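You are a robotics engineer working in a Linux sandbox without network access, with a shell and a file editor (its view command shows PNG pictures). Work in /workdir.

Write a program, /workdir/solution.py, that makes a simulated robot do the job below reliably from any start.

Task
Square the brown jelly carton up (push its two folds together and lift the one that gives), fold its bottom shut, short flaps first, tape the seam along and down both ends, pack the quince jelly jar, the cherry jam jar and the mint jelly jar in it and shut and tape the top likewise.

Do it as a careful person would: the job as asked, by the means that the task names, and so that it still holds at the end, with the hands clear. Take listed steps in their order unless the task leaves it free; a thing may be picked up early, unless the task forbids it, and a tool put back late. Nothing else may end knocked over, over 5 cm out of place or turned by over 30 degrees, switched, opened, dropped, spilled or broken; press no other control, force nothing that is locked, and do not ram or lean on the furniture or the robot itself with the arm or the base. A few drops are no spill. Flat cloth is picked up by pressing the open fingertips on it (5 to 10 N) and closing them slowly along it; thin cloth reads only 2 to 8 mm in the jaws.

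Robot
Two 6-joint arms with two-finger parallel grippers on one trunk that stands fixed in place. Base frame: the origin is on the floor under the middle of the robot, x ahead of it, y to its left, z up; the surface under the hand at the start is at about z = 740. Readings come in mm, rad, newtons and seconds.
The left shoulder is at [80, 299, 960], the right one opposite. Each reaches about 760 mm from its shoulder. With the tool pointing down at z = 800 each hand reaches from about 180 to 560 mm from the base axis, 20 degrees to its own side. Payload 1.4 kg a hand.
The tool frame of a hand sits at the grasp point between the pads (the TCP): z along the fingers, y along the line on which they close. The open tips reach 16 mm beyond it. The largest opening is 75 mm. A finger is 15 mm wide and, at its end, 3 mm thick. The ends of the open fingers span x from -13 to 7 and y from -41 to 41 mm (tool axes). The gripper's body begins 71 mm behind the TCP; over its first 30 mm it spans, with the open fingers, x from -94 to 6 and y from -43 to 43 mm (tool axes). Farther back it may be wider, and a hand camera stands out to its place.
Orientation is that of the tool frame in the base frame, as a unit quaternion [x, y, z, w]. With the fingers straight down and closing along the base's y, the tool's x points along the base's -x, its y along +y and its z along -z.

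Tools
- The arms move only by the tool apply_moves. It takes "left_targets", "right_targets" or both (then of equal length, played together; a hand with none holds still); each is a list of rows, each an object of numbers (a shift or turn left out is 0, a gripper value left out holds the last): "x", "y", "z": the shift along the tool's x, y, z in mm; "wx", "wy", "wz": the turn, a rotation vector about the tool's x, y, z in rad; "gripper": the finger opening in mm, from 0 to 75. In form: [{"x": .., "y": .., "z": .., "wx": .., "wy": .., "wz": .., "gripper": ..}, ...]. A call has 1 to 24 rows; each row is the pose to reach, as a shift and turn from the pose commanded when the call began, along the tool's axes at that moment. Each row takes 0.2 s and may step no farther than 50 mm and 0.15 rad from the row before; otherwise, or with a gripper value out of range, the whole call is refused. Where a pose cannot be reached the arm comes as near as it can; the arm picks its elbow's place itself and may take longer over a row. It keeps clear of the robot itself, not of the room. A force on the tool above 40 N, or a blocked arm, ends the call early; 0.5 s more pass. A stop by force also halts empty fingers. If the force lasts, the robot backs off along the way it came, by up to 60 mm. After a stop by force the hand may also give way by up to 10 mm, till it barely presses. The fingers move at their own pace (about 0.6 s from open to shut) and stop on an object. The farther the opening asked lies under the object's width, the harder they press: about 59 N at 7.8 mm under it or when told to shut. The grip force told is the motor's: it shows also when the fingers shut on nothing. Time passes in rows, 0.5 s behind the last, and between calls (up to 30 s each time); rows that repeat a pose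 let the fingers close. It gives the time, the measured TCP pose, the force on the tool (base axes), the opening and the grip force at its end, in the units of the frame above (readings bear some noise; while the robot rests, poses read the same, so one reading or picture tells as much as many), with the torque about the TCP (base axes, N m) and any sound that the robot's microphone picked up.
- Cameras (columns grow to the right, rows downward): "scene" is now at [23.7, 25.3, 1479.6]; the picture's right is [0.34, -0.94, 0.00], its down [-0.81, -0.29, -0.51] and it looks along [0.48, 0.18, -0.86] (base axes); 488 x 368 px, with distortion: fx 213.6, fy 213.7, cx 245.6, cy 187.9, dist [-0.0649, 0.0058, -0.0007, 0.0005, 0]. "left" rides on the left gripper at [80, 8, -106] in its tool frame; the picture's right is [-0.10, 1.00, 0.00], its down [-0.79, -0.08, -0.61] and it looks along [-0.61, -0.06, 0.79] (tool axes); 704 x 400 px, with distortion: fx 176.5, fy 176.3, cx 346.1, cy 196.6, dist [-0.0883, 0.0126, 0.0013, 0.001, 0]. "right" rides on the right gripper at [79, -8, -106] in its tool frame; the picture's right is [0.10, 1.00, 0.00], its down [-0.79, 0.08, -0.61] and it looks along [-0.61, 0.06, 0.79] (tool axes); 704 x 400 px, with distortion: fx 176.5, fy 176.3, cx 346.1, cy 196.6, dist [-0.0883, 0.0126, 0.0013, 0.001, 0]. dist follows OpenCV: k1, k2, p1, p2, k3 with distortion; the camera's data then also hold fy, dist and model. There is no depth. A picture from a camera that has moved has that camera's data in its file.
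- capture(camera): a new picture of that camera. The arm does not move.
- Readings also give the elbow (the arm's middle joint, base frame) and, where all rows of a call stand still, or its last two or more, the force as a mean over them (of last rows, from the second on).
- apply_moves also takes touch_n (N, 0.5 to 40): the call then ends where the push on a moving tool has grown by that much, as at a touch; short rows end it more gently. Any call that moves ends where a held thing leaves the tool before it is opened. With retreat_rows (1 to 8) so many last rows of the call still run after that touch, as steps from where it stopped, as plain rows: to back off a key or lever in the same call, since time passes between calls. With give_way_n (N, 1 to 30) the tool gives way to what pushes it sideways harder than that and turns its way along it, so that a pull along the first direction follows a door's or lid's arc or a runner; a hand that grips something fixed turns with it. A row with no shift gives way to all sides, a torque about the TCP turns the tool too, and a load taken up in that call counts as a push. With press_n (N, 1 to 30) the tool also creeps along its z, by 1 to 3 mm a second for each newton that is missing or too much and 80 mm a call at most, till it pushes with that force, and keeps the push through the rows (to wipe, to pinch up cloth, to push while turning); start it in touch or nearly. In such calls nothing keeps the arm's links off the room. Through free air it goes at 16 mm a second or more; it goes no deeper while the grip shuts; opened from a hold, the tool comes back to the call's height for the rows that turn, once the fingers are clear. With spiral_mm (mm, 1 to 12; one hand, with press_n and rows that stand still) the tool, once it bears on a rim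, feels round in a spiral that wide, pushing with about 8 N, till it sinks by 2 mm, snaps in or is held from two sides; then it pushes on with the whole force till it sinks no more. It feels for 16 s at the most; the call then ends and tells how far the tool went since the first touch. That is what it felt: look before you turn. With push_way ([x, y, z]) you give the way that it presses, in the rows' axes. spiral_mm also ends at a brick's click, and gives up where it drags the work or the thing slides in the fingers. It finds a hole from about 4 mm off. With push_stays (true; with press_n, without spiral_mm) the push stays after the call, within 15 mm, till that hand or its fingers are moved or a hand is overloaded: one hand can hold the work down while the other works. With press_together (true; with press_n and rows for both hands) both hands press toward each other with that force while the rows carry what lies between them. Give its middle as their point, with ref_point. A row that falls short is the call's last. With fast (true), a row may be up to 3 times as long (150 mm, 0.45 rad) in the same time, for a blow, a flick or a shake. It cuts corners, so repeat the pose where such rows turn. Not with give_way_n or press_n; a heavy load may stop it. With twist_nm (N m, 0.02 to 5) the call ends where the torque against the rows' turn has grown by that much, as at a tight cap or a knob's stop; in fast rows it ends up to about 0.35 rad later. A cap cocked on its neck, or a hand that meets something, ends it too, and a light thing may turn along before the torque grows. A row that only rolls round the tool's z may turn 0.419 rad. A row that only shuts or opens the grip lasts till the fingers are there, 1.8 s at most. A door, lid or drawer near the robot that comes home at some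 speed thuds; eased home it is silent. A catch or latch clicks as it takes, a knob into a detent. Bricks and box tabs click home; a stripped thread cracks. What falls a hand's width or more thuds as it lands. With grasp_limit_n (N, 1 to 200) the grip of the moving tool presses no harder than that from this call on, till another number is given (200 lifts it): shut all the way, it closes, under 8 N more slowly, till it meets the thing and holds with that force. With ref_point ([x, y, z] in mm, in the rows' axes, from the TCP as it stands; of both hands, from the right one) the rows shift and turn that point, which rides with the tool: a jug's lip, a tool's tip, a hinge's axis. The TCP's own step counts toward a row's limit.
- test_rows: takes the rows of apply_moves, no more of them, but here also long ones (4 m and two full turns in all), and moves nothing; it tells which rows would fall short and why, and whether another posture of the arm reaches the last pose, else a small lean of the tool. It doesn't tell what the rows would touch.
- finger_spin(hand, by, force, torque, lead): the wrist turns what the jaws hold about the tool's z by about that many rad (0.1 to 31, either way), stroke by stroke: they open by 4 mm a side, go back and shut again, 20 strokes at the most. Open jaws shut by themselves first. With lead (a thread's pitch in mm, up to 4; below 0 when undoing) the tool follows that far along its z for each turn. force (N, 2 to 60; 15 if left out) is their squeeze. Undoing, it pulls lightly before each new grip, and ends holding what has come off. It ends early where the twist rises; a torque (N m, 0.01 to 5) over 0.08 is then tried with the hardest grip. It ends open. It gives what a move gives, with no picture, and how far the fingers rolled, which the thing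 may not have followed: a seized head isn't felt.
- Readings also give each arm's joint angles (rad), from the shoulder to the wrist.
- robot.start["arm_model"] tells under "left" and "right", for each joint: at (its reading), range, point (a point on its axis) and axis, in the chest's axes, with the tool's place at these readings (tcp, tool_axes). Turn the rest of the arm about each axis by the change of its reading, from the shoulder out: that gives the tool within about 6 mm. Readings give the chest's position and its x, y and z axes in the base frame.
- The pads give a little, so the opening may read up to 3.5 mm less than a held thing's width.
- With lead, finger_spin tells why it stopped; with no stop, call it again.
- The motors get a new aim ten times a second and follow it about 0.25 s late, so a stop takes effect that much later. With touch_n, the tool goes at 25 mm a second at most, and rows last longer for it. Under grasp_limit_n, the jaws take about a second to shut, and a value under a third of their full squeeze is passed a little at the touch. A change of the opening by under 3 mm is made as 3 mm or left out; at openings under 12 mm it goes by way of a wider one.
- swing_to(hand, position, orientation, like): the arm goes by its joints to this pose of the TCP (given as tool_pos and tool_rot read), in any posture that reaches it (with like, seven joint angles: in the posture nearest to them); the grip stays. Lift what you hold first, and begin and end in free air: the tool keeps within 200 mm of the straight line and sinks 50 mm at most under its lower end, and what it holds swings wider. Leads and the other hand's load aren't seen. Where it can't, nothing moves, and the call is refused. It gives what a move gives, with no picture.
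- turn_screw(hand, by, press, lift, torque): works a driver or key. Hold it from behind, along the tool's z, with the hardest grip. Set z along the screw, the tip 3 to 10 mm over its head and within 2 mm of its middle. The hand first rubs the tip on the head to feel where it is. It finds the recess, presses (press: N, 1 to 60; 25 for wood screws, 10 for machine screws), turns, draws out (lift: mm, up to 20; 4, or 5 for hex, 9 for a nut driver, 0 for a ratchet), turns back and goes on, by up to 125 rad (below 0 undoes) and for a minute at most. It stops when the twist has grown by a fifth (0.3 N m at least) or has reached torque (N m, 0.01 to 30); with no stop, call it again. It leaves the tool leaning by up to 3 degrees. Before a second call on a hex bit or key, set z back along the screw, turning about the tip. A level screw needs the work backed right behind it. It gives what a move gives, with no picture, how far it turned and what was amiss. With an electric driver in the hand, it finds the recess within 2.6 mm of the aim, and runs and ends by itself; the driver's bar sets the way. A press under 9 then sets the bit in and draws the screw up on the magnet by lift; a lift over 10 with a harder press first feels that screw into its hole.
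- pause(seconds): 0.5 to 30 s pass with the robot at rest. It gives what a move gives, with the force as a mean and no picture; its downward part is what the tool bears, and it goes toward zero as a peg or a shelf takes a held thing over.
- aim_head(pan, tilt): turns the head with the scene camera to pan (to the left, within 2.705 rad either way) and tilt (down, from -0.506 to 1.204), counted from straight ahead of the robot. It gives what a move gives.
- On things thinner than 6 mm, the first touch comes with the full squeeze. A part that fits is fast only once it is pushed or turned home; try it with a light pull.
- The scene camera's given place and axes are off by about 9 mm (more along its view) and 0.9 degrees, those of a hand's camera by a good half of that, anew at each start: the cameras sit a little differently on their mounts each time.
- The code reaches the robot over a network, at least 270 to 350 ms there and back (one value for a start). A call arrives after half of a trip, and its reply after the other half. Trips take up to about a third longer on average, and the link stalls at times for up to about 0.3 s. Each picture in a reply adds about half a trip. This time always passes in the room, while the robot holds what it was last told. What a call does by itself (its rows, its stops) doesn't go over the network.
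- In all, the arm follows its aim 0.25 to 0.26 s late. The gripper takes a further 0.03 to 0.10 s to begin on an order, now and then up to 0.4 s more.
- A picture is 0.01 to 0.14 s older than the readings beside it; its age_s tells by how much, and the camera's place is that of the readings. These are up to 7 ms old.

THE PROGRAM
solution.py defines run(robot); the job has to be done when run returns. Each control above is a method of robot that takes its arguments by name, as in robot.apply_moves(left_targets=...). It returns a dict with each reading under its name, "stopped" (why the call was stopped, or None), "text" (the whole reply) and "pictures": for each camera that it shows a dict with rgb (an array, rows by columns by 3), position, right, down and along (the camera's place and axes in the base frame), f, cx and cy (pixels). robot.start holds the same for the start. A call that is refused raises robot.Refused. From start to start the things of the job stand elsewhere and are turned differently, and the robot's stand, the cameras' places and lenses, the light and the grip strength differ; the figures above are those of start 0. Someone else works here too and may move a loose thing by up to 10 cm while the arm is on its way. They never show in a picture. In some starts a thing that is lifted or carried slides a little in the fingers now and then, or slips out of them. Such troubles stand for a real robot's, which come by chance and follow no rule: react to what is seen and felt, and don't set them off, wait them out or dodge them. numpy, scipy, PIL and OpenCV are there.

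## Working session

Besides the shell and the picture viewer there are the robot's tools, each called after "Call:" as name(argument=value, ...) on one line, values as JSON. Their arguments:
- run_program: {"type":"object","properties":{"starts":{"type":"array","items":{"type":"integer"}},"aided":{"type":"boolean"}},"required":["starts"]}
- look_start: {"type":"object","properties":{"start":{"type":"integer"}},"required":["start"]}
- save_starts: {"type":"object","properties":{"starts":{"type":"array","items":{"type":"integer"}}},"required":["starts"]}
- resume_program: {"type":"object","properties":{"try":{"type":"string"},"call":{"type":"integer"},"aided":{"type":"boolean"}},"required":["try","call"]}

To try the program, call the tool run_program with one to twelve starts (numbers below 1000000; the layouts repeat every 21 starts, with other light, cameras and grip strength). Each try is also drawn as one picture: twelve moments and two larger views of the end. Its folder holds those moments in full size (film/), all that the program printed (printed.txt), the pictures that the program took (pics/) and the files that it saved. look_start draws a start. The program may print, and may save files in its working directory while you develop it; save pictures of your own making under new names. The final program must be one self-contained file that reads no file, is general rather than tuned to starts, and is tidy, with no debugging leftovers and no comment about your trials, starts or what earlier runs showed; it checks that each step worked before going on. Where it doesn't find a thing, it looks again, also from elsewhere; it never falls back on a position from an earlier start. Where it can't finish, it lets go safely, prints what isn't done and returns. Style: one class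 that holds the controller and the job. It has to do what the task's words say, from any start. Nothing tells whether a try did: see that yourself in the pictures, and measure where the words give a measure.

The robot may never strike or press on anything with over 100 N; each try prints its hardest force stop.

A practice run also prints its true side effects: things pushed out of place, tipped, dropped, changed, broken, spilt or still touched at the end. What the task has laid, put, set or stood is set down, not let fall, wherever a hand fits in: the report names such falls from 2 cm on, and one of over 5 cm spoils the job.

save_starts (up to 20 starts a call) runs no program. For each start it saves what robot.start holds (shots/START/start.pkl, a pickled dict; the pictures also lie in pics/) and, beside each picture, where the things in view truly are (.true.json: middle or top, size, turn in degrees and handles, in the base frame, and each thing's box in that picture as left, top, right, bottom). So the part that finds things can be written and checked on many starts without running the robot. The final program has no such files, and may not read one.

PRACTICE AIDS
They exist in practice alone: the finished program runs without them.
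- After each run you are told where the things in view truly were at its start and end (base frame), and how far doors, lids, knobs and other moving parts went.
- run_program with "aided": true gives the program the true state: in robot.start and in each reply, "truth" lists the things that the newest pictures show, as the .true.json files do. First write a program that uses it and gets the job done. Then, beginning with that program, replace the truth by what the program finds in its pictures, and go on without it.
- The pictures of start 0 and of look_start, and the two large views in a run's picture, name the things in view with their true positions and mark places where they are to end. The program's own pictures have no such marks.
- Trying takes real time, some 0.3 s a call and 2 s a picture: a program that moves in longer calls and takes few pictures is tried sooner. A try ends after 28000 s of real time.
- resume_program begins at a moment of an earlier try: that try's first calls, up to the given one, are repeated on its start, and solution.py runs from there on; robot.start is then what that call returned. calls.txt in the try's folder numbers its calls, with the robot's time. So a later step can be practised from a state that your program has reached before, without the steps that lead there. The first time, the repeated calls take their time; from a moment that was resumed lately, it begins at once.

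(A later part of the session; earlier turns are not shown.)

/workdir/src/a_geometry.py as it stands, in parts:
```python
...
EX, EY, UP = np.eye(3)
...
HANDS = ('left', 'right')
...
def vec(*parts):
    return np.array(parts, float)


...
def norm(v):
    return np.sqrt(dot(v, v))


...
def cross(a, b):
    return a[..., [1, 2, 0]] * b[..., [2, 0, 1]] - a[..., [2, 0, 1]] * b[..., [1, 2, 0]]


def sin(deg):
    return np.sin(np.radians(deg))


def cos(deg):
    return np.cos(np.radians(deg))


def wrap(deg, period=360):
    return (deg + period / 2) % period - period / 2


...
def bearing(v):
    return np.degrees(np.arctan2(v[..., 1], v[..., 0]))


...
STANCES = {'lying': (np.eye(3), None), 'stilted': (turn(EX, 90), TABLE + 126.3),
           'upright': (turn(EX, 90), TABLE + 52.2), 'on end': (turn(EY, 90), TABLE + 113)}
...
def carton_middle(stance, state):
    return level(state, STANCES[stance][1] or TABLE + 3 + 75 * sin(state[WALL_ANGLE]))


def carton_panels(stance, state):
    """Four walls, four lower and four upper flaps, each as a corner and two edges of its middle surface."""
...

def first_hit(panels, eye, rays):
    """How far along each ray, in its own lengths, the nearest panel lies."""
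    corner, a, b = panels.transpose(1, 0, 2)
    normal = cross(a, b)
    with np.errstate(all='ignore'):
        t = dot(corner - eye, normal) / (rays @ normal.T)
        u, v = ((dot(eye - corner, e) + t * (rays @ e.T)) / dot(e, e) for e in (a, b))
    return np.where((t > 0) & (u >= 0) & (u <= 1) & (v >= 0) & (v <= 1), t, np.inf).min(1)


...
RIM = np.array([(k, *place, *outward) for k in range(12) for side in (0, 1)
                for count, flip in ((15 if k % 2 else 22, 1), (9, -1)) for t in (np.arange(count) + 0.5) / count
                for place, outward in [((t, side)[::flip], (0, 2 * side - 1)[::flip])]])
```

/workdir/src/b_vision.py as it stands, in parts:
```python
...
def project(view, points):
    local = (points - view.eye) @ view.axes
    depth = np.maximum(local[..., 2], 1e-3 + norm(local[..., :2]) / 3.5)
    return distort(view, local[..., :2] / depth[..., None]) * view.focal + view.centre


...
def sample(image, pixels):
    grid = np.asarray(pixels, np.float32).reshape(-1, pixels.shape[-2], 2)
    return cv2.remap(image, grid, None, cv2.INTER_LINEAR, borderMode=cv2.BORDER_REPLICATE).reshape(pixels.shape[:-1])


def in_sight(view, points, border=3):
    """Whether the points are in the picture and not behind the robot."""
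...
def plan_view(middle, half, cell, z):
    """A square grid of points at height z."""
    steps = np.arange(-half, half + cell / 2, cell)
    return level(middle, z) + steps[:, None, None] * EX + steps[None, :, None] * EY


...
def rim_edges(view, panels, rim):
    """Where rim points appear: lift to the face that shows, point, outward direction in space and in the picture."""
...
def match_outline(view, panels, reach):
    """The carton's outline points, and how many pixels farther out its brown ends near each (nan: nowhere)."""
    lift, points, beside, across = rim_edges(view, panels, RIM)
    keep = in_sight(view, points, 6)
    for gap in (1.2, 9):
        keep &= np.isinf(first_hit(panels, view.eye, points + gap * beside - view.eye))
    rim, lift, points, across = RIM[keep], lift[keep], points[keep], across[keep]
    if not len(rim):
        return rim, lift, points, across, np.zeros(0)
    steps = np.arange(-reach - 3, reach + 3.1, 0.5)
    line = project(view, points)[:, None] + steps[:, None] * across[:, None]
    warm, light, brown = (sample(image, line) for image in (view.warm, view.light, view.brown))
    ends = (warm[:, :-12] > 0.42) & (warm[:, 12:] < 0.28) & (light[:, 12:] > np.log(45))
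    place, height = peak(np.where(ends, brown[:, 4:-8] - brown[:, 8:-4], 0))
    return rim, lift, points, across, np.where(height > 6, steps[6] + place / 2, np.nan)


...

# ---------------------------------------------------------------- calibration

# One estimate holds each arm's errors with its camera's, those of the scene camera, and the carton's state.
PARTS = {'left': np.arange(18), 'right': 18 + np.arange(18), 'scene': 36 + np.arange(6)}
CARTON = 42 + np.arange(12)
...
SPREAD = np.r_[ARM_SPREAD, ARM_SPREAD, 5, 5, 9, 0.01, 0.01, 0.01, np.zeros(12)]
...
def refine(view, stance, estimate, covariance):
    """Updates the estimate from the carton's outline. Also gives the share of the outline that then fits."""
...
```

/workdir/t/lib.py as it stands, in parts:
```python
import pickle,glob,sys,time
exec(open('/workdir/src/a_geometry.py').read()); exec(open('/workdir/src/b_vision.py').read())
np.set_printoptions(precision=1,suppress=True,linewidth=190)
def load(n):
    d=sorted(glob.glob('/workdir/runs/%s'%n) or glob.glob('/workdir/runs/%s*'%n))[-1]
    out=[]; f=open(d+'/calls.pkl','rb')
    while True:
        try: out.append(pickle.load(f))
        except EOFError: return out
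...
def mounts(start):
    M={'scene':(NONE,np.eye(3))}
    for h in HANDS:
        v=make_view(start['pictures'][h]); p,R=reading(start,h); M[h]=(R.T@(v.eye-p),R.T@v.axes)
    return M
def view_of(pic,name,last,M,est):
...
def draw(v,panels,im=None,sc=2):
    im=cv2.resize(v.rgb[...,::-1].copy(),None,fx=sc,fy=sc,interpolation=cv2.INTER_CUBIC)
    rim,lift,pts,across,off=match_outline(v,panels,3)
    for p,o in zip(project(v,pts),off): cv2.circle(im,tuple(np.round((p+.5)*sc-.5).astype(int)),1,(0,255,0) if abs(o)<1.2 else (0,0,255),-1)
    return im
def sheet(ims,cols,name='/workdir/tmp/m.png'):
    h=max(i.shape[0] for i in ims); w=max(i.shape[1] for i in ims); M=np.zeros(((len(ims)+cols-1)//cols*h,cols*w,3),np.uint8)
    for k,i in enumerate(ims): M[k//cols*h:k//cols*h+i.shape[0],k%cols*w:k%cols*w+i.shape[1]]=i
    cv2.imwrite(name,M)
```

```bash
cd /workdir; cat >> t/lib.py <<'E'
def truth_state(r,psi_hint=None):
    """stance, state from the truth; unknown flaps nan"""
    T={t['name'].replace('brown jelly carton ',''):t for t in r.get('truth',[])}
    a=[T[k]['now'] if k!='back wall' else 180-T[k]['now'] for k in('left wall','right wall','back wall') if k in T]
    deg=a[0] if a else 90; e=vec(cos(deg),0,sin(deg)); mid={'front':-75*e,'right':110*EX,'back':75*e,'left':-110*EX}; A=[];B=[];fl=[]
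    for k,m in mid.items():
        h=50.5 if k in('front','back') else 46.75
        if k+' wall' in T: A.append(m*1.015); B.append(T[k+' wall']['centre'])
        for e2,sg in(('bottom',-1),('top',1)):
            n='%s %s flap'%(k,e2)
            if n in T: A.append(m+sg*h*EY); B.append(T[n]['pivot']); fl.append((np.array(T[n]['pivot']),T[n]['now']))
    if 'brown jelly carton' in T: A.append(mid['front']); B.append(T['brown jelly carton']['centre'])
    if len(A)<3: return None,None
    A=np.array(A);B=np.array(B,float); R=Rotation.align_vectors(B-B.mean(0),A-A.mean(0))[0].as_matrix(); o=B.mean(0)-R@A.mean(0)
    if R[2,2]>.99: stance='lying'; psi=bearing(R[:,0])
    elif abs(R[2,1])>.99:
        stance='stilted' if o[2]>830 else 'upright'; psi=bearing(R[:,0])
        if psi_hint is not None: psi=psi_hint+wrap(psi-psi_hint,180)
        else: psi=psi%180 if psi%180>45 else psi%180+180
        if R[2,1]<0: deg=180-deg
    elif abs(R[2,0])>.99: stance='on end'; psi=bearing(R[:,1])-90
    else: return 'tilted',np.r_[o,deg]
    st=np.r_[o[:2],psi,deg,np.zeros(8)]; P=carton_panels(stance,st); hinge=P[4:,0]+P[4:,1]/2; st[4:]=np.nan
    for p,now in fl: st[4+norm(hinge-p).argmin()]=now
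    if abs(carton_middle(stance,st)[2]-o[2])>6: return 'lifted',np.r_[o,deg]
    return stance,st
E
cat > t/t2.py <<'E'
exec(open('/workdir/t/lib.py').read())
D=load('006_start6'); M=mounts(D[0][2]); est=np.zeros(54); cov=np.diag(SPREAD**2)
est[CARTON]=np.r_[470,-45,-104,2,np.zeros(8)]; cov[CARTON,CARTON]=np.r_[20,20,6,0.3,np.zeros(8)]**2
for name,kw,r in D:
    if 'left_tool_pos' in r: last=r
    if name=='capture': est,cov,s=refine(view_of(r['pictures'][kw['camera']],kw['camera'],last,M,est),'lying',est,cov)
data=[]
for d in sorted(glob.glob('/workdir/runs/*_start6')):
    n=d.split('/')[-1]
    if int(n[:3])<8: continue
    try: D=load(n)
    except Exception as e: continue
    for name,kw,r in D:
        if 'left_tool_pos' in r: last=r
        if name=='capture':
            stance,st=truth_state(r)
            if stance in STANCES: data.append((n,kw['camera'],r['pictures'][kw['camera']],{k:v for k,v in last.items() if k not in('pictures','truth','text')},stance,st,r['truth']))
pickle.dump((est,cov,M,data),open('/workdir/tmp/states.pkl','wb')); print(len(data),sum(d[1]=='scene' for d in data))
E
python3 t/t2.py
cat > t/t3.py <<'E'
exec(open('/workdir/t/lib.py').read())
est0,cov0,M,data=pickle.load(open('/workdir/tmp/states.pkl','rb')); rng=np.random.default_rng(0); seen=set(); ims=[]
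for n,cam,pic,last,stance,st,truth in data:
    if cam!='scene': continue
    key=(stance,*np.round(np.nan_to_num(st)/12))
    if key in seen: continue
    seen.add(key)
    est=est0.copy(); cov=cov0.copy(); cov[CARTON]=0; cov[:,CARTON]=0
    s=np.nan_to_num(st)
    if stance=='upright': s[4:8]=90
    est[CARTON]=s+np.r_[rng.normal(0,12,2),rng.normal(0,4),rng.normal(0,2),np.zeros(8)]; cov[CARTON,CARTON]=np.r_[20,20,7,4,[3]*8]**2
    v=view_of(pic,cam,last,M,est); e,c,share=refine(v,stance,est,cov)
    print(len(ims),n[:3],stance,np.round(s).astype(int),'err',(e[CARTON]-s)[:4],'sd',np.sqrt(np.diag(c))[CARTON][:4],'%.2f'%share)
    ims.append(draw(v,carton_panels(stance,e[CARTON]))[200:520,330:670])
sheet(ims[-24:],6)
E
python3 t/t3.py
```

```text
186 119
0 008 lying [ 457  -47 -103    2    0    0    0    0    0    0    0    0] err [ 1.7 -4.8  0.1 -1.3] sd [3.4 4.3 0.6 1.1] 0.91
1 008 lying [408  -9 -90   2   0   0   0   0   0   0   0   0] err [ 0.9 -5.2 -0.2 -0.9] sd [3.4 4.1 0.5 1. ] 0.94
2 010 lying [414  83 -90  98   0   0   0   0   0   0   0   0] err [ 1.4 -4.7 -0.1  0.2] sd [3.4 4.  0.5 0.4] 0.86
3 010 lying [414  61 -90  81   0   0   0   0   0   0   0   0] err [ 0.  -1.3 -0.6 -3.2] sd [3.4 4.  0.5 0.7] 0.82
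4 012 lying [412  20 -93  24   0   0   0   0   0   0   0   0] err [ 1.6 -4.8 -0.2  0.3] sd [3.4 4.  0.5 1. ] 0.93
5 012 lying [415  32 -92  15   0   0   0   0   0   0   0   0] err [ 4.3 -4.5 -0.8 -2. ] sd [3.4 4.1 0.5 1.2] 0.89
6 012 lying [417  46 -94  18   0   0   0   0   0   0   0   0] err [ 3.1 -5.  -0.2 -1.4] sd [3.4 4.  0.5 1.2] 0.92
7 012 lying [416  51 -94  18   0   0   0   0   0   0   0   0] err [ 2.3 -4.7 -0.1 -0.7] sd [3.4 4.  0.5 1.2] 0.95
8 013 lying [419 133 -89 132   0   0   0   0   0   0   0   0] err [ 1.5 -4.9  0.1 -0. ] sd [3.5 4.1 0.5 0.8] 0.89
9 013 lying [423 202 -90 110   0   0   0   0   0   0   0   0] err [ 1.  -4.4 -0.   0.1] sd [3.6 4.1 0.5 0.6] 0.95
10 013 lying [428 277 -93  98   0   0   0   0   0   0   0   0] err [ 0.7 -4.8  0.1  0.8] sd [3.9 4.2 0.5 0.6] 0.93
11 013 lying [422 259 -94  81   0   0   0   0   0   0   0   0] err [ 1.2 -4.7 -0.4  0.9] sd [3.9 4.1 0.5 0.4] 0.89
12 014 lying [407  -4 -90   2   0   0   0   0   0   0   0   0] err [ 3.1 -4.6  0.1 -1.2] sd [3.4 4.1 0.5 1.2] 0.87
13 016 lying [413 135 -90 135   0   0   0   0   0   0   0   0] err [ 1.4 -4.9 -0.   0.1] sd [3.5 4.1 0.5 0.9] 0.95
14 016 lying [407  76 -92  76   0   0   0   0   1   0   0   0] err [ 1.4 -5.2 -0.3  1.1] sd [3.4 4.  0.5 0.6] 0.93
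15 016 lying [409  99 -92  87   0   0   0   0   1   0   0   0] err [ 1.3 -3.5  0.1 -1.3] sd [3.5 4.  0.5 0.5] 0.90
16 016 lying [406 134 -95  48   0   0   0   0   1   0   0   0] err [ 1.  -4.9  0.2 -0.5] sd [3.5 4.  0.5 0.7] 0.94
17 016 lying [406 128 -94  28   0   0   0   0   1   0   0   0] err [ 4.1 -6.2 -0.3 -5.4] sd [3.5 4.  0.5 1.1] 0.91
18 016 lying [408 146 -94  46   0   0   0   0   1   0   0   0] err [ 1.7 -5.4 -0.1 -0.2] sd [3.5 4.  0.5 0.7] 0.95
19 018 lying [389  32 -99  82   0   0   0   0   0   0   0   0] err [ 0.7 -3.1 -0.3 -0.4] sd [3.4 4.  0.5 0.7] 0.88
20 018 lying [386   9 -95  42   0   0   0   0   0   0   2   0] err [ 1.6 -5.5 -0.4 -0.1] sd [3.3 3.9 0.5 0.7] 0.93
21 019 lying [371  50 -76  49   1   0   0   0   0   0   0  -1] err [ 1.  -4.3 -0.1  0.3] sd [3.3 3.8 0.5 0.7] 0.93
22 019 lying [368  61 -76  21   1   0   0   0   0   0   0  -1] err [ 2.7 -3.5 -0.6 -1.6] sd [3.4 3.9 0.5 1.4] 0.93
23 019 lying [363  81 -76  40   1   0   0   0   0   0   0  -1] err [ 1.4 -4.6 -0.4 -0.1] sd [3.3 3.8 0.5 0.9] 0.96
24 020 lying [370  92 -71  42   1   1   0   0   0   0   0  -1] err [ 1.5 -4.4 -0.3 -0.2] sd [3.4 3.8 0.5 0.9] 0.93
25 024 stilted [388  -2  90  90   1   0   0   0   0   0   0   0] err [ 1.7 -5.  -0.2  0.2] sd [3.3 3.9 0.7 0.8] 0.90
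26 024 stilted [388  -2  90  91   1   0   0   0   0  46   0  44] err [ 2.3 -5.7 -0.1 -0.1] sd [3.3 3.8 0.6 0.5] 0.93
27 024 stilted [388  -2  90  91   0   0   1   0   0 135   0 136] err [ 0.5 -5.  -0.2  0. ] sd [3.3 5.6 0.6 3.3] 0.96
28 024 stilted [388  -2  90  91   0   0   1   0   0  72   0  72] err [ 1.5 -5.  -0.5 -0.1] sd [3.3 3.8 0.7 0.6] 0.97
29 025 stilted [389  -2  90  91   0   0   1   0   0  58   0  57] err [ 1.5 -4.6 -0.2 -0. ] sd [3.3 3.9 0.7 0.7] 0.97
30 025 stilted [390  -2 193  87   0   0  -1   0  -1  56  -2  58] err [ 0.3 -3.5  0.  -0.2] sd [3.2 3.8 0.5 0.6] 0.75
31 025 stilted [382  36 100  93   0   0   0   0  -1  57  -1  80] err [ 1.5 -5.3 -0.2 -0.2] sd [3.3 3.9 0.7 0.8] 0.93
32 025 stilted [382  37 100  93   0   0   0   0  -1  57  -1  57] err [ 1.5 -5.2 -0.1 -0. ] sd [3.3 3.8 0.7 0.5] 0.97
33 026 stilted [393   3 180  90   0   0   0   0   5  56   5  58] err [ 0.4 -1.5  1.4  1.5] sd [3.2 4.  0.8 0.9] 0.84
34 027 stilted [413  -3  98  93  -2   0   6   0  24 108   0 111] err [ 1.5 -3.7 -0.1 -0.7] sd [3.4 3.9 0.6 0.6] 0.93
35 027 stilted [447   0  95  92  -1   0   2   0  10  98   0  96] err [ 1.4 -4.8 -0.1  0. ] sd [3.4 4.1 0.7 0.6] 0.90
36 030 stilted [361  -2 180  93   1   0   0   0  78  92  74  91] err [ 0.7 -5.5 -0.4  0. ] sd [3.3 3.8 0.8 0.7] 0.97
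37 031 stilted [388  -2  90  91   1   0   0   0   0  92   0  92] err [ 1.1 -4.6  0.  -0.1] sd [3.3 3.8 0.7 0.5] 0.97
38 031 stilted [358 146 184  93  -1   1   1   0  12  92   0  91] err [-1.2 -7.3  0.9 -0.4] sd [3.4 3.8 0.5 0.7] 0.72
39 032 stilted [408  87 177  92  -2   0   2   0   1 115  90  92] err [ -1.7 -10.1   0.9  -2.3] sd [3.3 3.9 0.6 0.9] 0.57
40 033 stilted [408  16 158  93   8   0  -6   0  90  92  90  92] err [ 0.8 -5.1  0.   0.4] sd [3.4 3.9 0.5 0.8] 0.95
41 034 stilted [408  15 159  92   0   0  -6   0  90  92  90  92] err [ 2.  -5.2  0.   0.2] sd [3.3 3.9 0.5 0.6] 0.91
42 035 stilted [408  15 159  92   0   0  -6   0  90  92  90   0] err [ 2.6 -5.2 -0.   0.2] sd [3.5 3.9 0.5 0.9] 0.77
43 035 stilted [409  20 159  92   4   0   2   0  90   0  90   0] err [-42.5   8.6  -1.4  -4.3] sd [4.3 4.1 0.9 1.3] 0.56
44 035 stilted [411  27 159  93  -1   0   7   0  90  92  90   0] err [-58.1  20.5  -7.3 -11.6] sd [3.5 3.7 0.6 1.1] 0.45
45 035 stilted [412  26 159  93  -1   0   7   0  90   0  90   0] err [-21.6   6.9  -1.9  -2.8] sd [3.3 4.1 1.1 1.1] 0.30
46 035 stilted [410  22 159  93   2   0   4   0  90  92  90   0] err [-37.7   7.3  -1.3  -1.7] sd [3.7 3.8 0.6 1.3] 0.69
47 037 stilted [415  34 159  93   3   0  12   0  46  92  90  92] err [ 0.4 -5.2 -0.   0.5] sd [3.3 3.9 0.5 0.6] 0.95
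48 037 stilted [412  26 158  93   2   0   7   0  46  92  53  92] err [ 1.2 -4.8 -0.1  0.7] sd [3.3 3.9 0.5 0.6] 0.88
49 039 stilted [455  59 163  89  -4  -1   5   1  15  97  91  94] err [ 0.3 -5.5  0.1  0.6] sd [3.4 4.2 0.6 0.7] 0.88
50 040 stilted [419 -52 164  93   4   0  -2   0  90  92   2  92] err [ 0.7 -4.8  0.2  1.2] sd [3.4 4.  0.5 0.8] 0.83
51 042 stilted [382 -79 153  92   5   0  -2   0  90  94   1  92] err [ 2.4 -5.6  0.1  0.2] sd [3.4 3.8 0.5 0.8] 0.87
52 043 stilted [433   0 154  93   2   0   0   0  51  92  90   0] err [-0.7 -4.8  0.7  0.4] sd [3.5 4.  0.6 0.7] 0.74
53 043 stilted [ 442 -282  199   93    1    0   -1    0   50   91   53   92] err [-0.5 -4.4 -0.  -0.6] sd [3.9 4.2 0.6 0.5] 0.83
54 044 stilted [435   3 153  92  -1   0   2   0  78  92  77   0] err [-6.3 -3.9 -0.8  3.2] sd [3.5 4.  0.6 0.8] 0.74
55 044 stilted [426   8 151  93   2   0   0   0  50  91  68  92] err [ 0.4 -6.1  0.   0.5] sd [3.3 4.  0.5 0.6] 0.90
56 044 stilted [426   8 151  93   2   0   0   0  50  91  52  92] err [ 0.3 -4.3  0.1  0.5] sd [3.3 4.  0.5 0.6] 0.89
57 047 stilted [435   4 154  93   0   0   1   0  90  92  90   0] err [ 0.8 -5.9  0.1  0.5] sd [3.4 4.  0.5 0.7] 0.76
58 048 stilted [400   3 180  92   0   0   1   0  90  91  90   0] err [ 0.7 -4.3 -0.   0.4] sd [3.4 3.8 0.5 0.8] 0.78
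59 049 stilted [421  -1 182  92   1   0   1   0  90  91  90  91] err [ 0.9 -5.4 -0.1 -0.3] sd [3.3 4.  0.5 0.6] 0.90
60 050 stilted [412  -1 180  92   0   0   0   0  90  91  90   0] err [ 1.9 -5.3  0.1  0.2] sd [3.5 3.9 0.5 0.8] 0.78
61 054 on end [420   0  88  88  90   0  90   0   1   1   0   0] err [ 2.1 -9.6  0.8  2.2] sd [3.6 3.9 0.6 2.4] 0.63
62 054 upright [345  -2 181  90  90  90  90  90   1   0   0   0] err [-0.  -4.7 -2.7 -2.6] sd [3.3 3.7 0.6 0.7] 0.88
63 055 upright [345  -1 179  88  90  90  90  90   1   1   0   0] err [ 0.4 -3.9  0.4 -0.2] sd [3.3 3.8 0.6 0.6] 0.91
64 055 upright [345  -7 181  90  90  90  90  90  -1   0  -1   0] err [ 0.4 -4.8 -2.6 -3.2] sd [3.3 3.7 0.6 0.6] 0.91
65 057 upright [340   0 182  90  90  90  90  90   1   0  -1   0] err [ 0.  -4.3 -2.3 -2.7] sd [3.3 3.7 0.6 0.6] 0.88
66 057 upright [404   4  93  87  90  90  90  90   0 104  -1 120] err [ 0.7 -4.8 -0.1  0.3] sd [3.3 4.1 0.6 1.1] 0.96
67 057 upright [404   4  93  87  90  90  90  90   0  61  -1  71] err [ 0.5 -5.2  0.4  0.3] sd [3.3 3.9 0.6 0.5] 0.96
68 058 upright [399   4  93  87  90  90  90  90   0 104  -1 159] err [-0.  -4.8  0.1 -0.5] sd [3.3 4.1 0.6 1.2] 0.95
69 058 upright [399   4  93  87  90  90  90  90   0  62  -1  96] err [ 0.6 -4.8 -0.  -0. ] sd [3.3 3.9 0.6 0.5] 0.95
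70 059 upright [451   8 148  87  90  90  90  90   0 104  -1  96] err [ 0.1 -5.4  0.4  0.2] sd [3.3 4.2 0.5 0.6] 0.92
71 059 upright [474  55 162  87  90  90  90  90   2  62  -8  96] err [-0.6 -4.1  0.7  0.9] sd [3.3 4.3 0.5 0.6] 0.88
72 059 upright [453  59 164  90  90  90  90  90  -4 103   0  96] err [-1.  -5.1  0.3  0.4] sd [3.3 4.2 0.5 0.5] 0.82
73 059 upright [453  88 156  90  90  90  90  90  -1 104 -11  96] err [ 0.1 -5.1  0.6  1.2] sd [3.4 4.2 0.6 0.5] 0.91
74 059 upright [474 117 158  90  90  90  90  90  -1  62  -1  96] err [ 0.1 -5.6  0.4  1.1] sd [3.4 4.3 0.5 0.5] 0.94
75 060 upright [451   7 148  87  90  90  90  90   0 104  -1  96] err [ 0.5 -4.8  0.2  0. ] sd [3.3 4.2 0.5 0.5] 0.86
76 060 upright [451   8 148  87  90  90  90  90  90  90 -35  96] err [ 0.3 -5.1  0.7  1.1] sd [3.3 4.2 0.6 0.6] 0.87
77 060 upright [451   8 148  87  90  90  90  90  53 104 -20  96] err [-0.4 -5.1  0.6  0.7] sd [3.3 4.2 0.5 0.5] 0.94
78 061 upright [450   8 148  87  90  90  90  90  90  90  -1  96] err [ 0.5 -5.9  0.4  1. ] sd [3.3 4.2 0.7 0.6] 0.83
79 061 upright [450   8 148  87  90  90  90  90  90  90  90  96] err [ 0.5 -5.4  0.3  0.7] sd [3.3 4.2 0.5 0.5] 0.95
```

View /workdir/tmp/m.png

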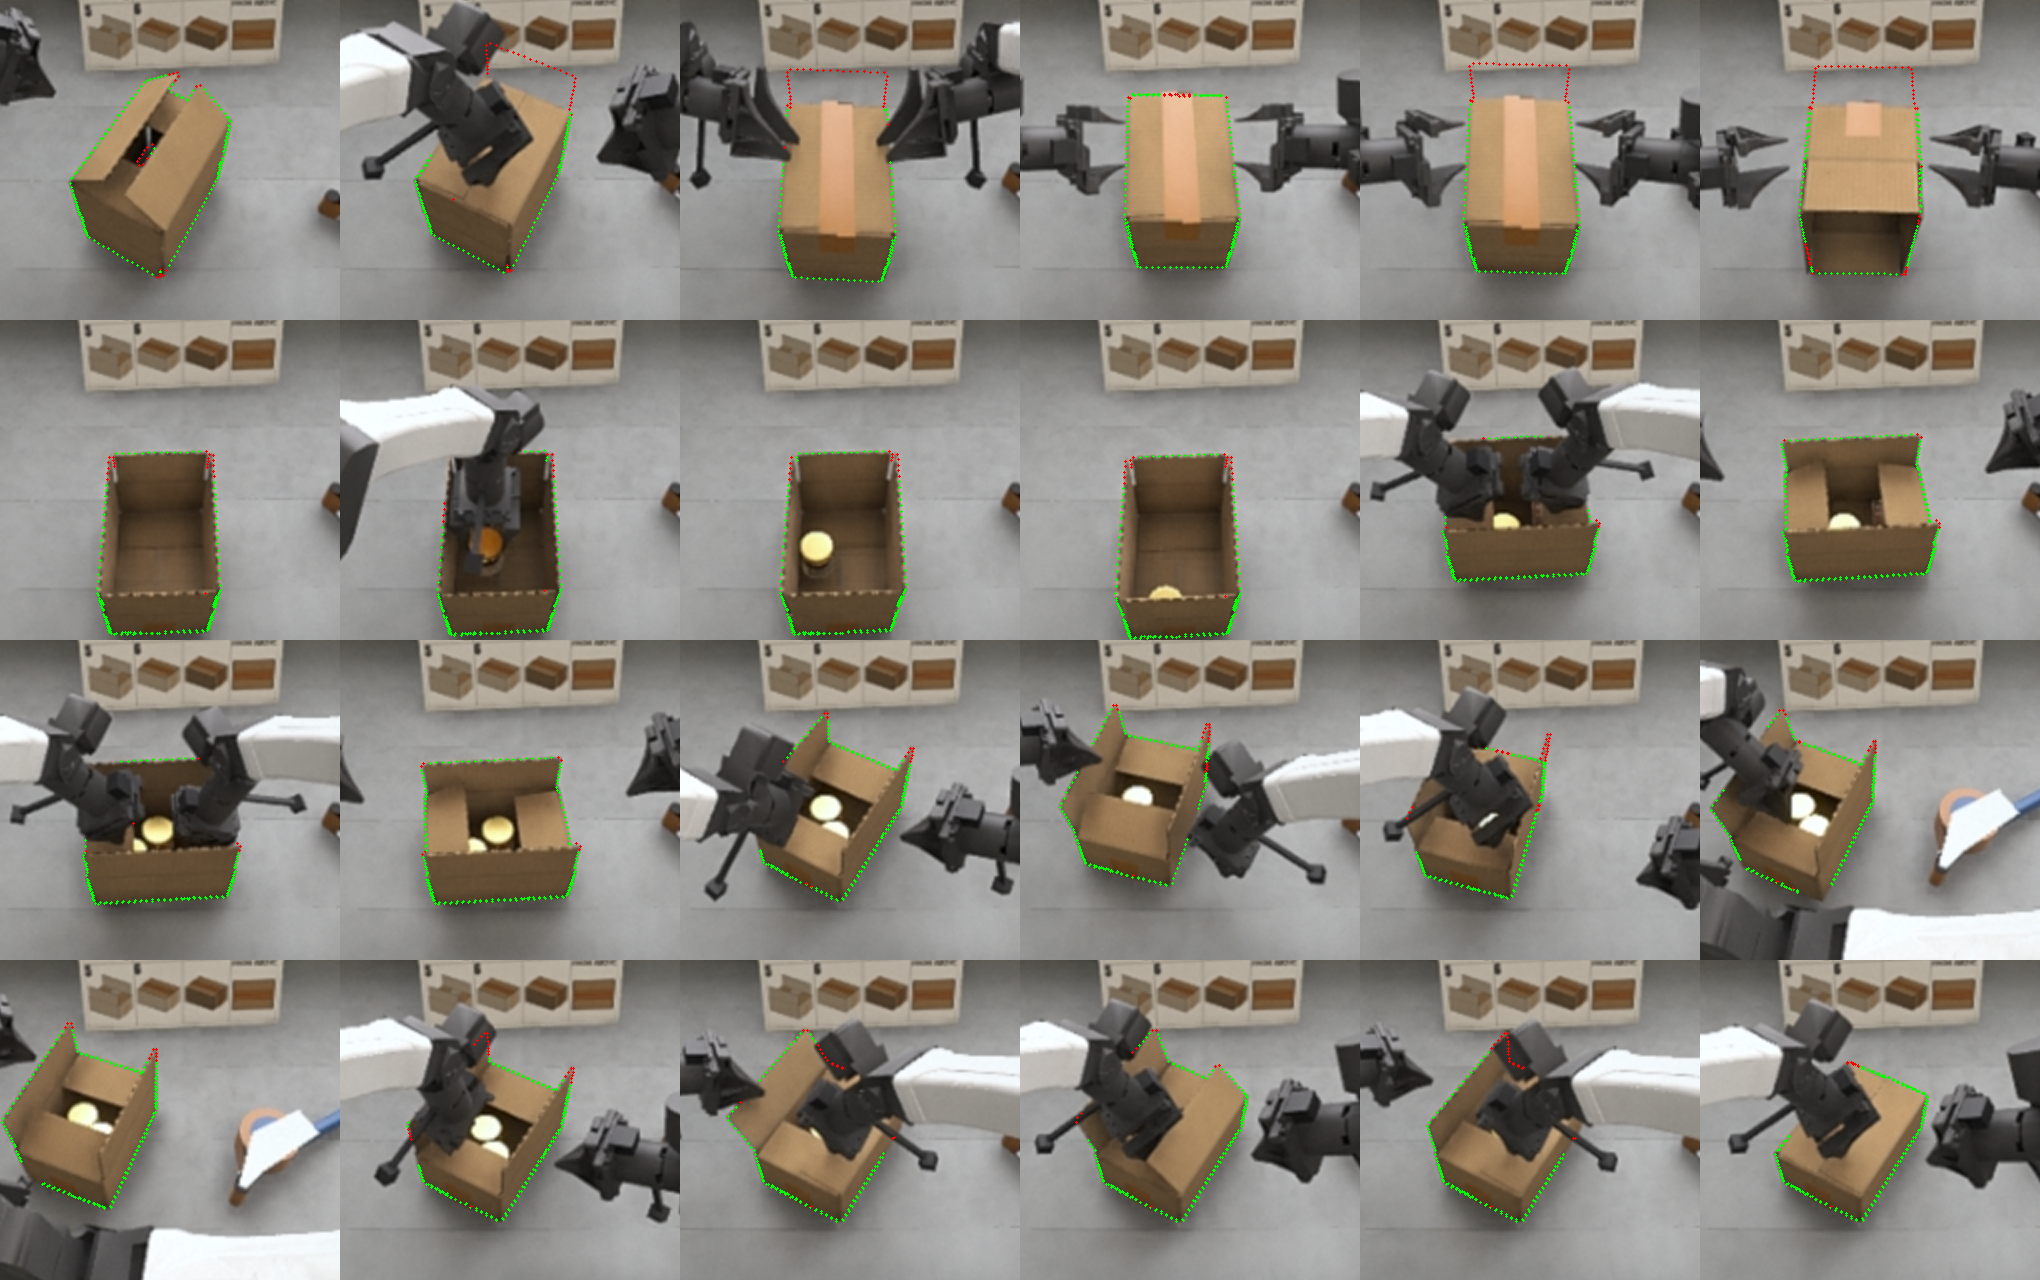

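```bash
cd /workdir; cat > t/new.py <<'E'
def flap_angle(views, stance, state, flap, least, most):
    """The angle of an upper flap at which its free edges lie on the strongest edges in the pictures."""
    rim = RIM[(RIM[:, 0] == 8 + flap) & (RIM[:, 2] > 0.2)]
    angles, state = np.arange(least, most + 1, 2.0), state.copy()
    scores = np.zeros(len(angles))
    for (k, angle), view in product(enumerate(angles), views):
        state[8 + flap] = angle
        panels = carton_panels(stance, state)
        _, points, _, across = rim_edges(view, panels, rim)
        open_to_view = first_hit(np.delete(panels, 8 + flap, 0), view.eye, points - view.eye) > 0.99
        line = project(view, points)[:, None] + vec(-1, 1)[:, None] * across[:, None]
        contrast = sum(np.abs(np.diff(sample(image, line))[:, 0]) for image in (view.light, view.warm))
        scores[k] += (np.tanh(contrast / 0.3) - 0.25)[open_to_view & in_sight(view, points)].sum()
    return angles[scores.argmax()]
E
cat > t/t4.py <<'E'
exec(open('/workdir/t/lib.py').read()); exec(open('/workdir/t/new.py').read())
est0,cov0,M,data=pickle.load(open('/workdir/tmp/states.pkl','rb')); rng=np.random.default_rng(0); seen=set(); ims=[]
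for n,cam,pic,last,stance,st,truth in data:
    if cam!='scene' or stance not in('stilted','upright') or np.isnan(st[8:]).any(): continue
    key=(stance,*np.round(np.nan_to_num(st)/12))
    if key in seen: continue
    seen.add(key)
    est=est0.copy(); cov=cov0.copy(); cov[CARTON]=0; cov[:,CARTON]=0
    s=np.nan_to_num(st)
    if stance=='upright': s[4:8]=90
    est[CARTON]=s; cov[CARTON,CARTON]=np.r_[20,20,7,4,[3]*8]**2
    v=view_of(pic,cam,last,M,est); e,c,share=refine(v,stance,est,cov); t0=time.time()
    A=[flap_angle([v],stance,e[CARTON],k,*((-20,94) if k%2==0 else (0,110))) for k in range(4)]
    print(n[:3],stance,int(s[2]),np.round(s[8:]).astype(int),np.array(A).astype(int),'near' if min(norm(np.array(last[h+'_tool_pos'])[:2]-s[:2]) for h in HANDS)<160 else '')
print(time.time()-t0)
E
python3 t/t4.py
```

```text
024 stilted 90 [0 0 0 0] [0 2 0 0] near
024 stilted 90 [ 0 46  0 44] [-2  8  2 10] near
024 stilted 90 [  0 135   0 136] [0 8 0 8] near
024 stilted 90 [ 0 72  0 72] [-2 70  4 72] near
025 stilted 90 [ 0 58  0 57] [-2 58  2 58] near
025 stilted 193 [-1 56 -2 58] [-2 56  0 56] near
025 stilted 99 [-1 57 -1 80] [-2  8  2 66] near
025 stilted 100 [-1 57 -1 57] [-2  8  2 56] near
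026 stilted 179 [ 5 56  5 58] [ 6 56  6 56] near
027 stilted 97 [ 24 108   0 111] [88 42  2  8] near
027 stilted 94 [10 98  0 96] [  8 102   2 102] near
030 stilted 179 [78 92 74 91] [74 52 72 36] near
031 stilted 90 [ 0 92  0 92] [-4 10  2 10] 
031 stilted 183 [12 92  0 91] [14 90 -2 92] near
032 stilted 177 [  1 115  90  92] [-2  4 80 40] near
033 stilted 158 [90 92 90 92] [-16  98  72  70] near
034 stilted 158 [90 92 90 92] [84 94 92 38] near
037 stilted 158 [46 92 90 92] [44 84 82 38] near
037 stilted 158 [46 92 53 92] [44 86 52 86] 
039 stilted 162 [15 97 91 94] [14  0 84 22] near
040 stilted 163 [90 92  2 92] [ 2 96  4  8] near
042 stilted 153 [90 94  1 92] [-2 98  4  0] near
043 stilted 198 [50 91 53 92] [50 94 52 88] near
044 stilted 151 [50 91 68 92] [48 76 66 32] near
044 stilted 151 [50 91 52 92] [48 84 50 36] 
049 stilted 181 [90 91 90 91] [ 8 44  6 42] near
055 upright 178 [1 1 0 0] [2 2 0 2] near
057 upright 92 [  0 104  -1 120] [ 0  6 -2 12] near
057 upright 92 [ 0 61 -1 71] [-2  6  0 12] 
058 upright 92 [  0 104  -1 159] [-2  6  0  6] near
058 upright 92 [ 0 62 -1 96] [-2  6  0 12] 
059 upright 148 [  0 104  -1  96] [ 0 86  0 94] near
059 upright 161 [ 2 62 -8 96] [  2  54  -6 100] near
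059 upright 164 [ -4 103   0  96] [-4 42 92 38] near
059 upright 156 [ -1 104 -11  96] [ -2  20 -12  34] near
059 upright 158 [-1 62 -1 96] [ 0 66  0 98] near
060 upright 148 [  0 104  -1  96] [ 0  4  0 36] near
060 upright 148 [ 90  90 -35  96] [-12  90  26  38] near
060 upright 148 [ 53 104 -20  96] [ 50   0 -20  34] near
061 upright 148 [90 90 -1 96] [-12  90   0  40] near
061 upright 148 [90 90 90 96] [-14 104  90  36] near
0.13154339790344238
```

```bash
cd /workdir; cat > t/new.py <<'E'
def flap_angle(view, stance, state, flap, least, most):
    """The angle of an upper flap at which the carton's faces are most evenly coloured in the picture."""
    points = plan_view(state, 190, 3, carton_middle(stance, state)[2] + 60).reshape(-1, 3)
    points = points[in_sight(view, points)]
    rays, pixels = points - view.eye, project(view, points)
    light, brown = sample(view.light, pixels), np.clip((sample(view.warm, pixels) - 0.25) / 0.25, 0, 1)
    others = hits(np.delete(carton_panels(stance, state), 8 + flap, 0), view.eye, rays)
    depth = others.min(1)
    behind = np.where(np.isfinite(depth), others.argmin(1) + 1, 0)
    angles, state, covers = np.arange(least, most + 1, 3.0), state.copy(), []
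    for state[8 + flap] in angles:
        covers.append(hits(carton_panels(stance, state)[8 + flap, None], view.eye, rays)[:, 0] < depth + 0.002)
    swept = np.any(covers, 0)
    costs = []
    for cover in covers:
        faces = np.where(cover & (depth > 0), 12, behind)[swept]
        cost = np.abs(brown[swept] - (faces > 0)).sum()
        for face in np.unique(faces[faces > 0]):
            shades = light[swept][faces == face]
            cost += np.tanh(np.abs(shades - np.median(shades)) / 0.3).sum()
        costs.append(cost)
    return angles[np.argmin(costs)]
def hits(panels, eye, rays):
    """How far along each ray, in its own lengths, each panel lies."""
    corner, a, b = panels.transpose(1, 0, 2)
    normal = cross(a, b)
    with np.errstate(all='ignore'):
        t = dot(corner - eye, normal) / (rays @ normal.T)
        u, v = ((dot(eye - corner, e) + t * (rays @ e.T)) / dot(e, e) for e in (a, b))
    return np.where((t > 0) & (u >= 0) & (u <= 1) & (v >= 0) & (v <= 1), t, np.inf)
E
sed -i 's/< depth + 0.002)/< depth)/' t/new.py
sed -i 's/flap_angle(\[v\]/flap_angle(v/; s/(-20,94)/(-21,90)/' t/t4.py; python3 t/t4.py
```

```text
024 stilted 90 [0 0 0 0] [-3  3  3  3] near
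024 stilted 90 [ 0 46  0 44] [-3 48  3 45] near
024 stilted 90 [  0 135   0 136] [ 0 57  3 57] near
024 stilted 90 [ 0 72  0 72] [  0 108   3 108] near
025 stilted 90 [ 0 58  0 57] [ 0 57  3 57] near
025 stilted 193 [-1 56 -2 58] [ 0 78  0 57] near
025 stilted 99 [-1 57 -1 80] [ -3  54   6 108] near
025 stilted 100 [-1 57 -1 57] [-3 54  3 57] near
026 stilted 179 [ 5 56  5 58] [ 9 75  9 57] near
027 stilted 97 [ 24 108   0 111] [ 27 108   3 108] near
027 stilted 94 [10 98  0 96] [  9 102   3 108] near
030 stilted 179 [78 92 74 91] [75 99 72 78] near
031 stilted 90 [ 0 92  0 92] [ -3 108   3 108] 
031 stilted 183 [12 92  0 91] [12 93  0 87] near
032 stilted 177 [  1 115  90  92] [  3 108  90  48] near
033 stilted 158 [90 92 90 92] [57 96 24 87] near
034 stilted 158 [90 92 90 92] [78 93 21 84] near
037 stilted 158 [46 92 90 92] [45 93 24 87] near
037 stilted 158 [46 92 53 92] [45 87 54 93] 
039 stilted 162 [15 97 91 94] [15 84 24 81] near
040 stilted 163 [90 92  2 92] [45 96  3 66] near
042 stilted 153 [90 94  1 92] [ 30 105  12  51] near
043 stilted 198 [50 91 53 92] [48 90 63 39] near
044 stilted 151 [50 91 68 92] [48 87 66 90] near
044 stilted 151 [50 91 52 92] [48 87 51 90] 
049 stilted 181 [90 91 90 91] [90 90 90 90] near
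055 upright 178 [1 1 0 0] [3 3 6 3] near
057 upright 92 [  0 104  -1 120] [ 0 81  3 15] near
057 upright 92 [ 0 61 -1 71] [  0 108   3 108] 
058 upright 92 [  0 104  -1 159] [15 57  3 57] near
058 upright 92 [ 0 62 -1 96] [  0 108   3  15] 
059 upright 148 [  0 104  -1  96] [  0 108   0  96] near
059 upright 161 [ 2 62 -8 96] [  0 108  -6  96] near
059 upright 164 [ -4 103   0  96] [-6  0 21 54] near
059 upright 156 [ -1 104 -11  96] [  0 105  -9  96] near
059 upright 158 [-1 62 -1 96] [ -3 108   0  99] near
060 upright 148 [  0 104  -1  96] [  0 108  24  96] near
060 upright 148 [ 90  90 -35  96] [ 90  93 -21  39] near
060 upright 148 [ 53 104 -20  96] [ 51 108 -12  96] near
061 upright 148 [90 90 -1 96] [ 90 108   0  39] near
061 upright 148 [90 90 90 96] [-15  90  27  57] near
0.1132802963256836
```

```bash
cd /workdir; cat > t/new.py <<'E'
def flap_angle(view, stance, state, flap, least, most):
    """The angle of an upper flap at which its free edges best lie on edges that no other panel accounts for."""
    rim = RIM[(RIM[:, 0] == 8 + flap) & (RIM[:, 2] > 0.2)]
    angles, state, scores = np.arange(least, most + 1, 2.0), state.copy(), []
    others = np.delete(carton_panels(stance, state), 8 + flap, 0)
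    for state[8 + flap] in angles:
        _, points, beside, across = rim_edges(view, carton_panels(stance, state), rim)
        inner, outer = (hits(others, view.eye, points + gap * beside - view.eye) for gap in (-6, 6))
        behind = [np.where(np.isfinite(depths.min(1)), depths.argmin(1), -1) for depths in (inner, outer)]
        shown = in_sight(view, points) & (inner.min(1) > 0.99)
        line = project(view, points)[:, None] + vec(-1, 1)[:, None] * across[:, None]
        light, warm = sample(view.light, line), sample(view.warm, line)
        contrast = np.tanh((np.abs(np.diff(light)) + np.abs(np.diff(warm)))[:, 0] / 0.3) - 0.25
        scores.append((contrast * (behind[0] == behind[1]) - (warm[:, 0] < 0.2))[shown].sum())
    return angles[np.argmax(scores)]
def hits(panels, eye, rays):
    """How far along each ray, in its own lengths, each panel lies."""
    corner, a, b = panels.transpose(1, 0, 2)
    normal = cross(a, b)
    with np.errstate(all='ignore'):
        t = dot(corner - eye, normal) / (rays @ normal.T)
        u, v = ((dot(eye - corner, e) + t * (rays @ e.T)) / dot(e, e) for e in (a, b))
    return np.where((t > 0) & (u >= 0) & (u <= 1) & (v >= 0) & (v <= 1), t, np.inf)
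E
sed -i 's/(-21,90)/(-20,90)/' t/t4.py; python3 t/t4.py
```

```text
024 stilted 90 [0 0 0 0] [-6  0  0  0] near
024 stilted 90 [ 0 46  0 44] [-6 46  2 44] near
024 stilted 90 [  0 135   0 136] [-2 56  0 58] near
024 stilted 90 [ 0 72  0 72] [-2 70  4 72] near
025 stilted 90 [ 0 58  0 57] [-2 60  2 56] near
025 stilted 193 [-1 56 -2 58] [-2 60 90 56] near
025 stilted 99 [-1 57 -1 80] [-4 56  8 66] near
025 stilted 100 [-1 57 -1 57] [-4 52  2 56] near
026 stilted 179 [ 5 56  5 58] [ 4 70  4 56] near
027 stilted 97 [ 24 108   0 111] [ 16 110   4  34] near
027 stilted 94 [10 98  0 96] [  8 102   0 102] near
030 stilted 179 [78 92 74 91] [68 90 66 86] near
031 stilted 90 [ 0 92  0 92] [ -2  96   2 100] 
031 stilted 183 [12 92  0 91] [ 12  92  -2 100] near
032 stilted 177 [  1 115  90  92] [ 86 106  82 106] near
033 stilted 158 [90 92 90 92] [72 92 72 92] near
034 stilted 158 [90 92 90 92] [76 92 84 94] near
037 stilted 158 [46 92 90 92] [ 44  94  84 104] near
037 stilted 158 [46 92 53 92] [44 90 52 86] 
039 stilted 162 [15 97 91 94] [14  0 82 94] near
040 stilted 163 [90 92  2 92] [76 96  2 90] near
042 stilted 153 [90 94  1 92] [90 96  4 56] near
043 stilted 198 [50 91 53 92] [ 50  96  52 100] near
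044 stilted 151 [50 91 68 92] [ 48  94  64 110] near
044 stilted 151 [50 91 52 92] [48 94 50 90] 
049 stilted 181 [90 91 90 91] [82 92 84 96] near
055 upright 178 [1 1 0 0] [0 2 2 4] near
057 upright 92 [  0 104  -1 120] [ 0 66 -2 94] near
057 upright 92 [ 0 61 -1 71] [-2 62  0 70] 
058 upright 92 [  0 104  -1 159] [-2 64  0 74] near
058 upright 92 [ 0 62 -1 96] [-2 62  0 98] 
059 upright 148 [  0 104  -1  96] [  0 106   0 100] near
059 upright 161 [ 2 62 -8 96] [  2  74  -6 100] near
059 upright 164 [ -4 103   0  96] [ -4 104   4  70] near
059 upright 156 [ -1 104 -11  96] [ -2  26 -12  92] near
059 upright 158 [-1 62 -1 96] [  0  78   0 100] near
060 upright 148 [  0 104  -1  96] [  0 108  12  94] near
060 upright 148 [ 90  90 -35  96] [68 92 88 44] near
060 upright 148 [ 53 104 -20  96] [ 52 108 -16  96] near
061 upright 148 [90 90 -1 96] [-20  92   0 100] near
061 upright 148 [90 90 90 96] [88 92 88 84] near
0.13954377174377441
```

```bash
cd /workdir; python3 - <<'E'
import re
s=open('src/a_geometry.py').read()
s=s.replace('''def first_hit(panels, eye, rays):
    """How far along each ray, in its own lengths, the nearest panel lies."""''','''def hits(panels, eye, rays):
    """How far along each ray, in its own lengths, each panel lies."""''').replace("t, np.inf).min(1)","t, np.inf)")
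open('src/a_geometry.py','w').write(s)
s=open('src/b_vision.py').read()
s=s.replace("np.isinf(first_hit(panels, view.eye, points + gap * beside - view.eye))","np.isinf(hits(panels, view.eye, points + gap * beside - view.eye).min(1))")
n=open('t/new.py').read(); n=n[:n.index('def hits')]
s=s.replace("\n\n# ---------------------------------------------------------------- calibration","\n\n"+n+"\n\n# ---------------------------------------------------------------- calibration")
open('src/b_vision.py','w').write(s)
E
cat >> t/lib.py <<'E'
import json
def start_views(cams=('scene','left','right')):
    for k in range(20):
        S=pickle.load(open('/workdir/shots/%d/start.pkl'%k,'rb')); M=mounts(S)
        for cam in cams:
            yield 's%d'%k,view_of(S['pictures'][cam],cam,S,M,np.zeros(54)),json.load(open('/workdir/shots/%d/pics/000_%s.true.json'%(k,cam)))['things']
def run_views(run,cams=('scene','left','right')):
    D=load(run); M=mounts(D[0][2])
    for name,kw,r in D:
        if 'left_tool_pos' in r: last=r
        if name=='capture' and kw['camera'] in cams: yield run,view_of(r['pictures'][kw['camera']],kw['camera'],last,M,np.zeros(54)),r['truth']
E
cat > t/t5.py <<'E'
exec(open('/workdir/t/lib.py').read())
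ims=[]
for n,v,T in start_views():
    for t in T:
        if 'jar' in t['name'] and 'box' in t:
            x0,y0,x1,y1=t['box']; cx,cy=(x0+x1)//2,(y0+y1)//2; r=int(max(x1-x0,y1-y0)*.9)
            im=cv2.copyMakeBorder(v.rgb,200,200,200,200,0)[200+cy-r:200+cy+r,200+cx-r:200+cx+r,::-1]
            im=cv2.resize(im,(100,100),interpolation=cv2.INTER_CUBIC); cv2.putText(im,n+v.name[0]+t['name'][0],(1,10),0,.4,(0,0,255)); ims.append(im)
print(len(ims)); sheet(ims,15)
E
python3 t/t5.py
```

```text
Traceback (most recent call last):
  File "/workdir/t/t5.py", line 8, in <module>
    im=cv2.resize(im,(100,100),interpolation=cv2.INTER_CUBIC); cv2.putText(im,n+v.name[0]+t['name'][0],(1,10),0,.4,(0,0,255)); ims.append(im)
cv2.error: OpenCV(4.12.0) /io/opencv/modules/imgproc/src/resize.cpp:4208: error: (-215:Assertion failed) !ssize.empty() in function 'resize'
```

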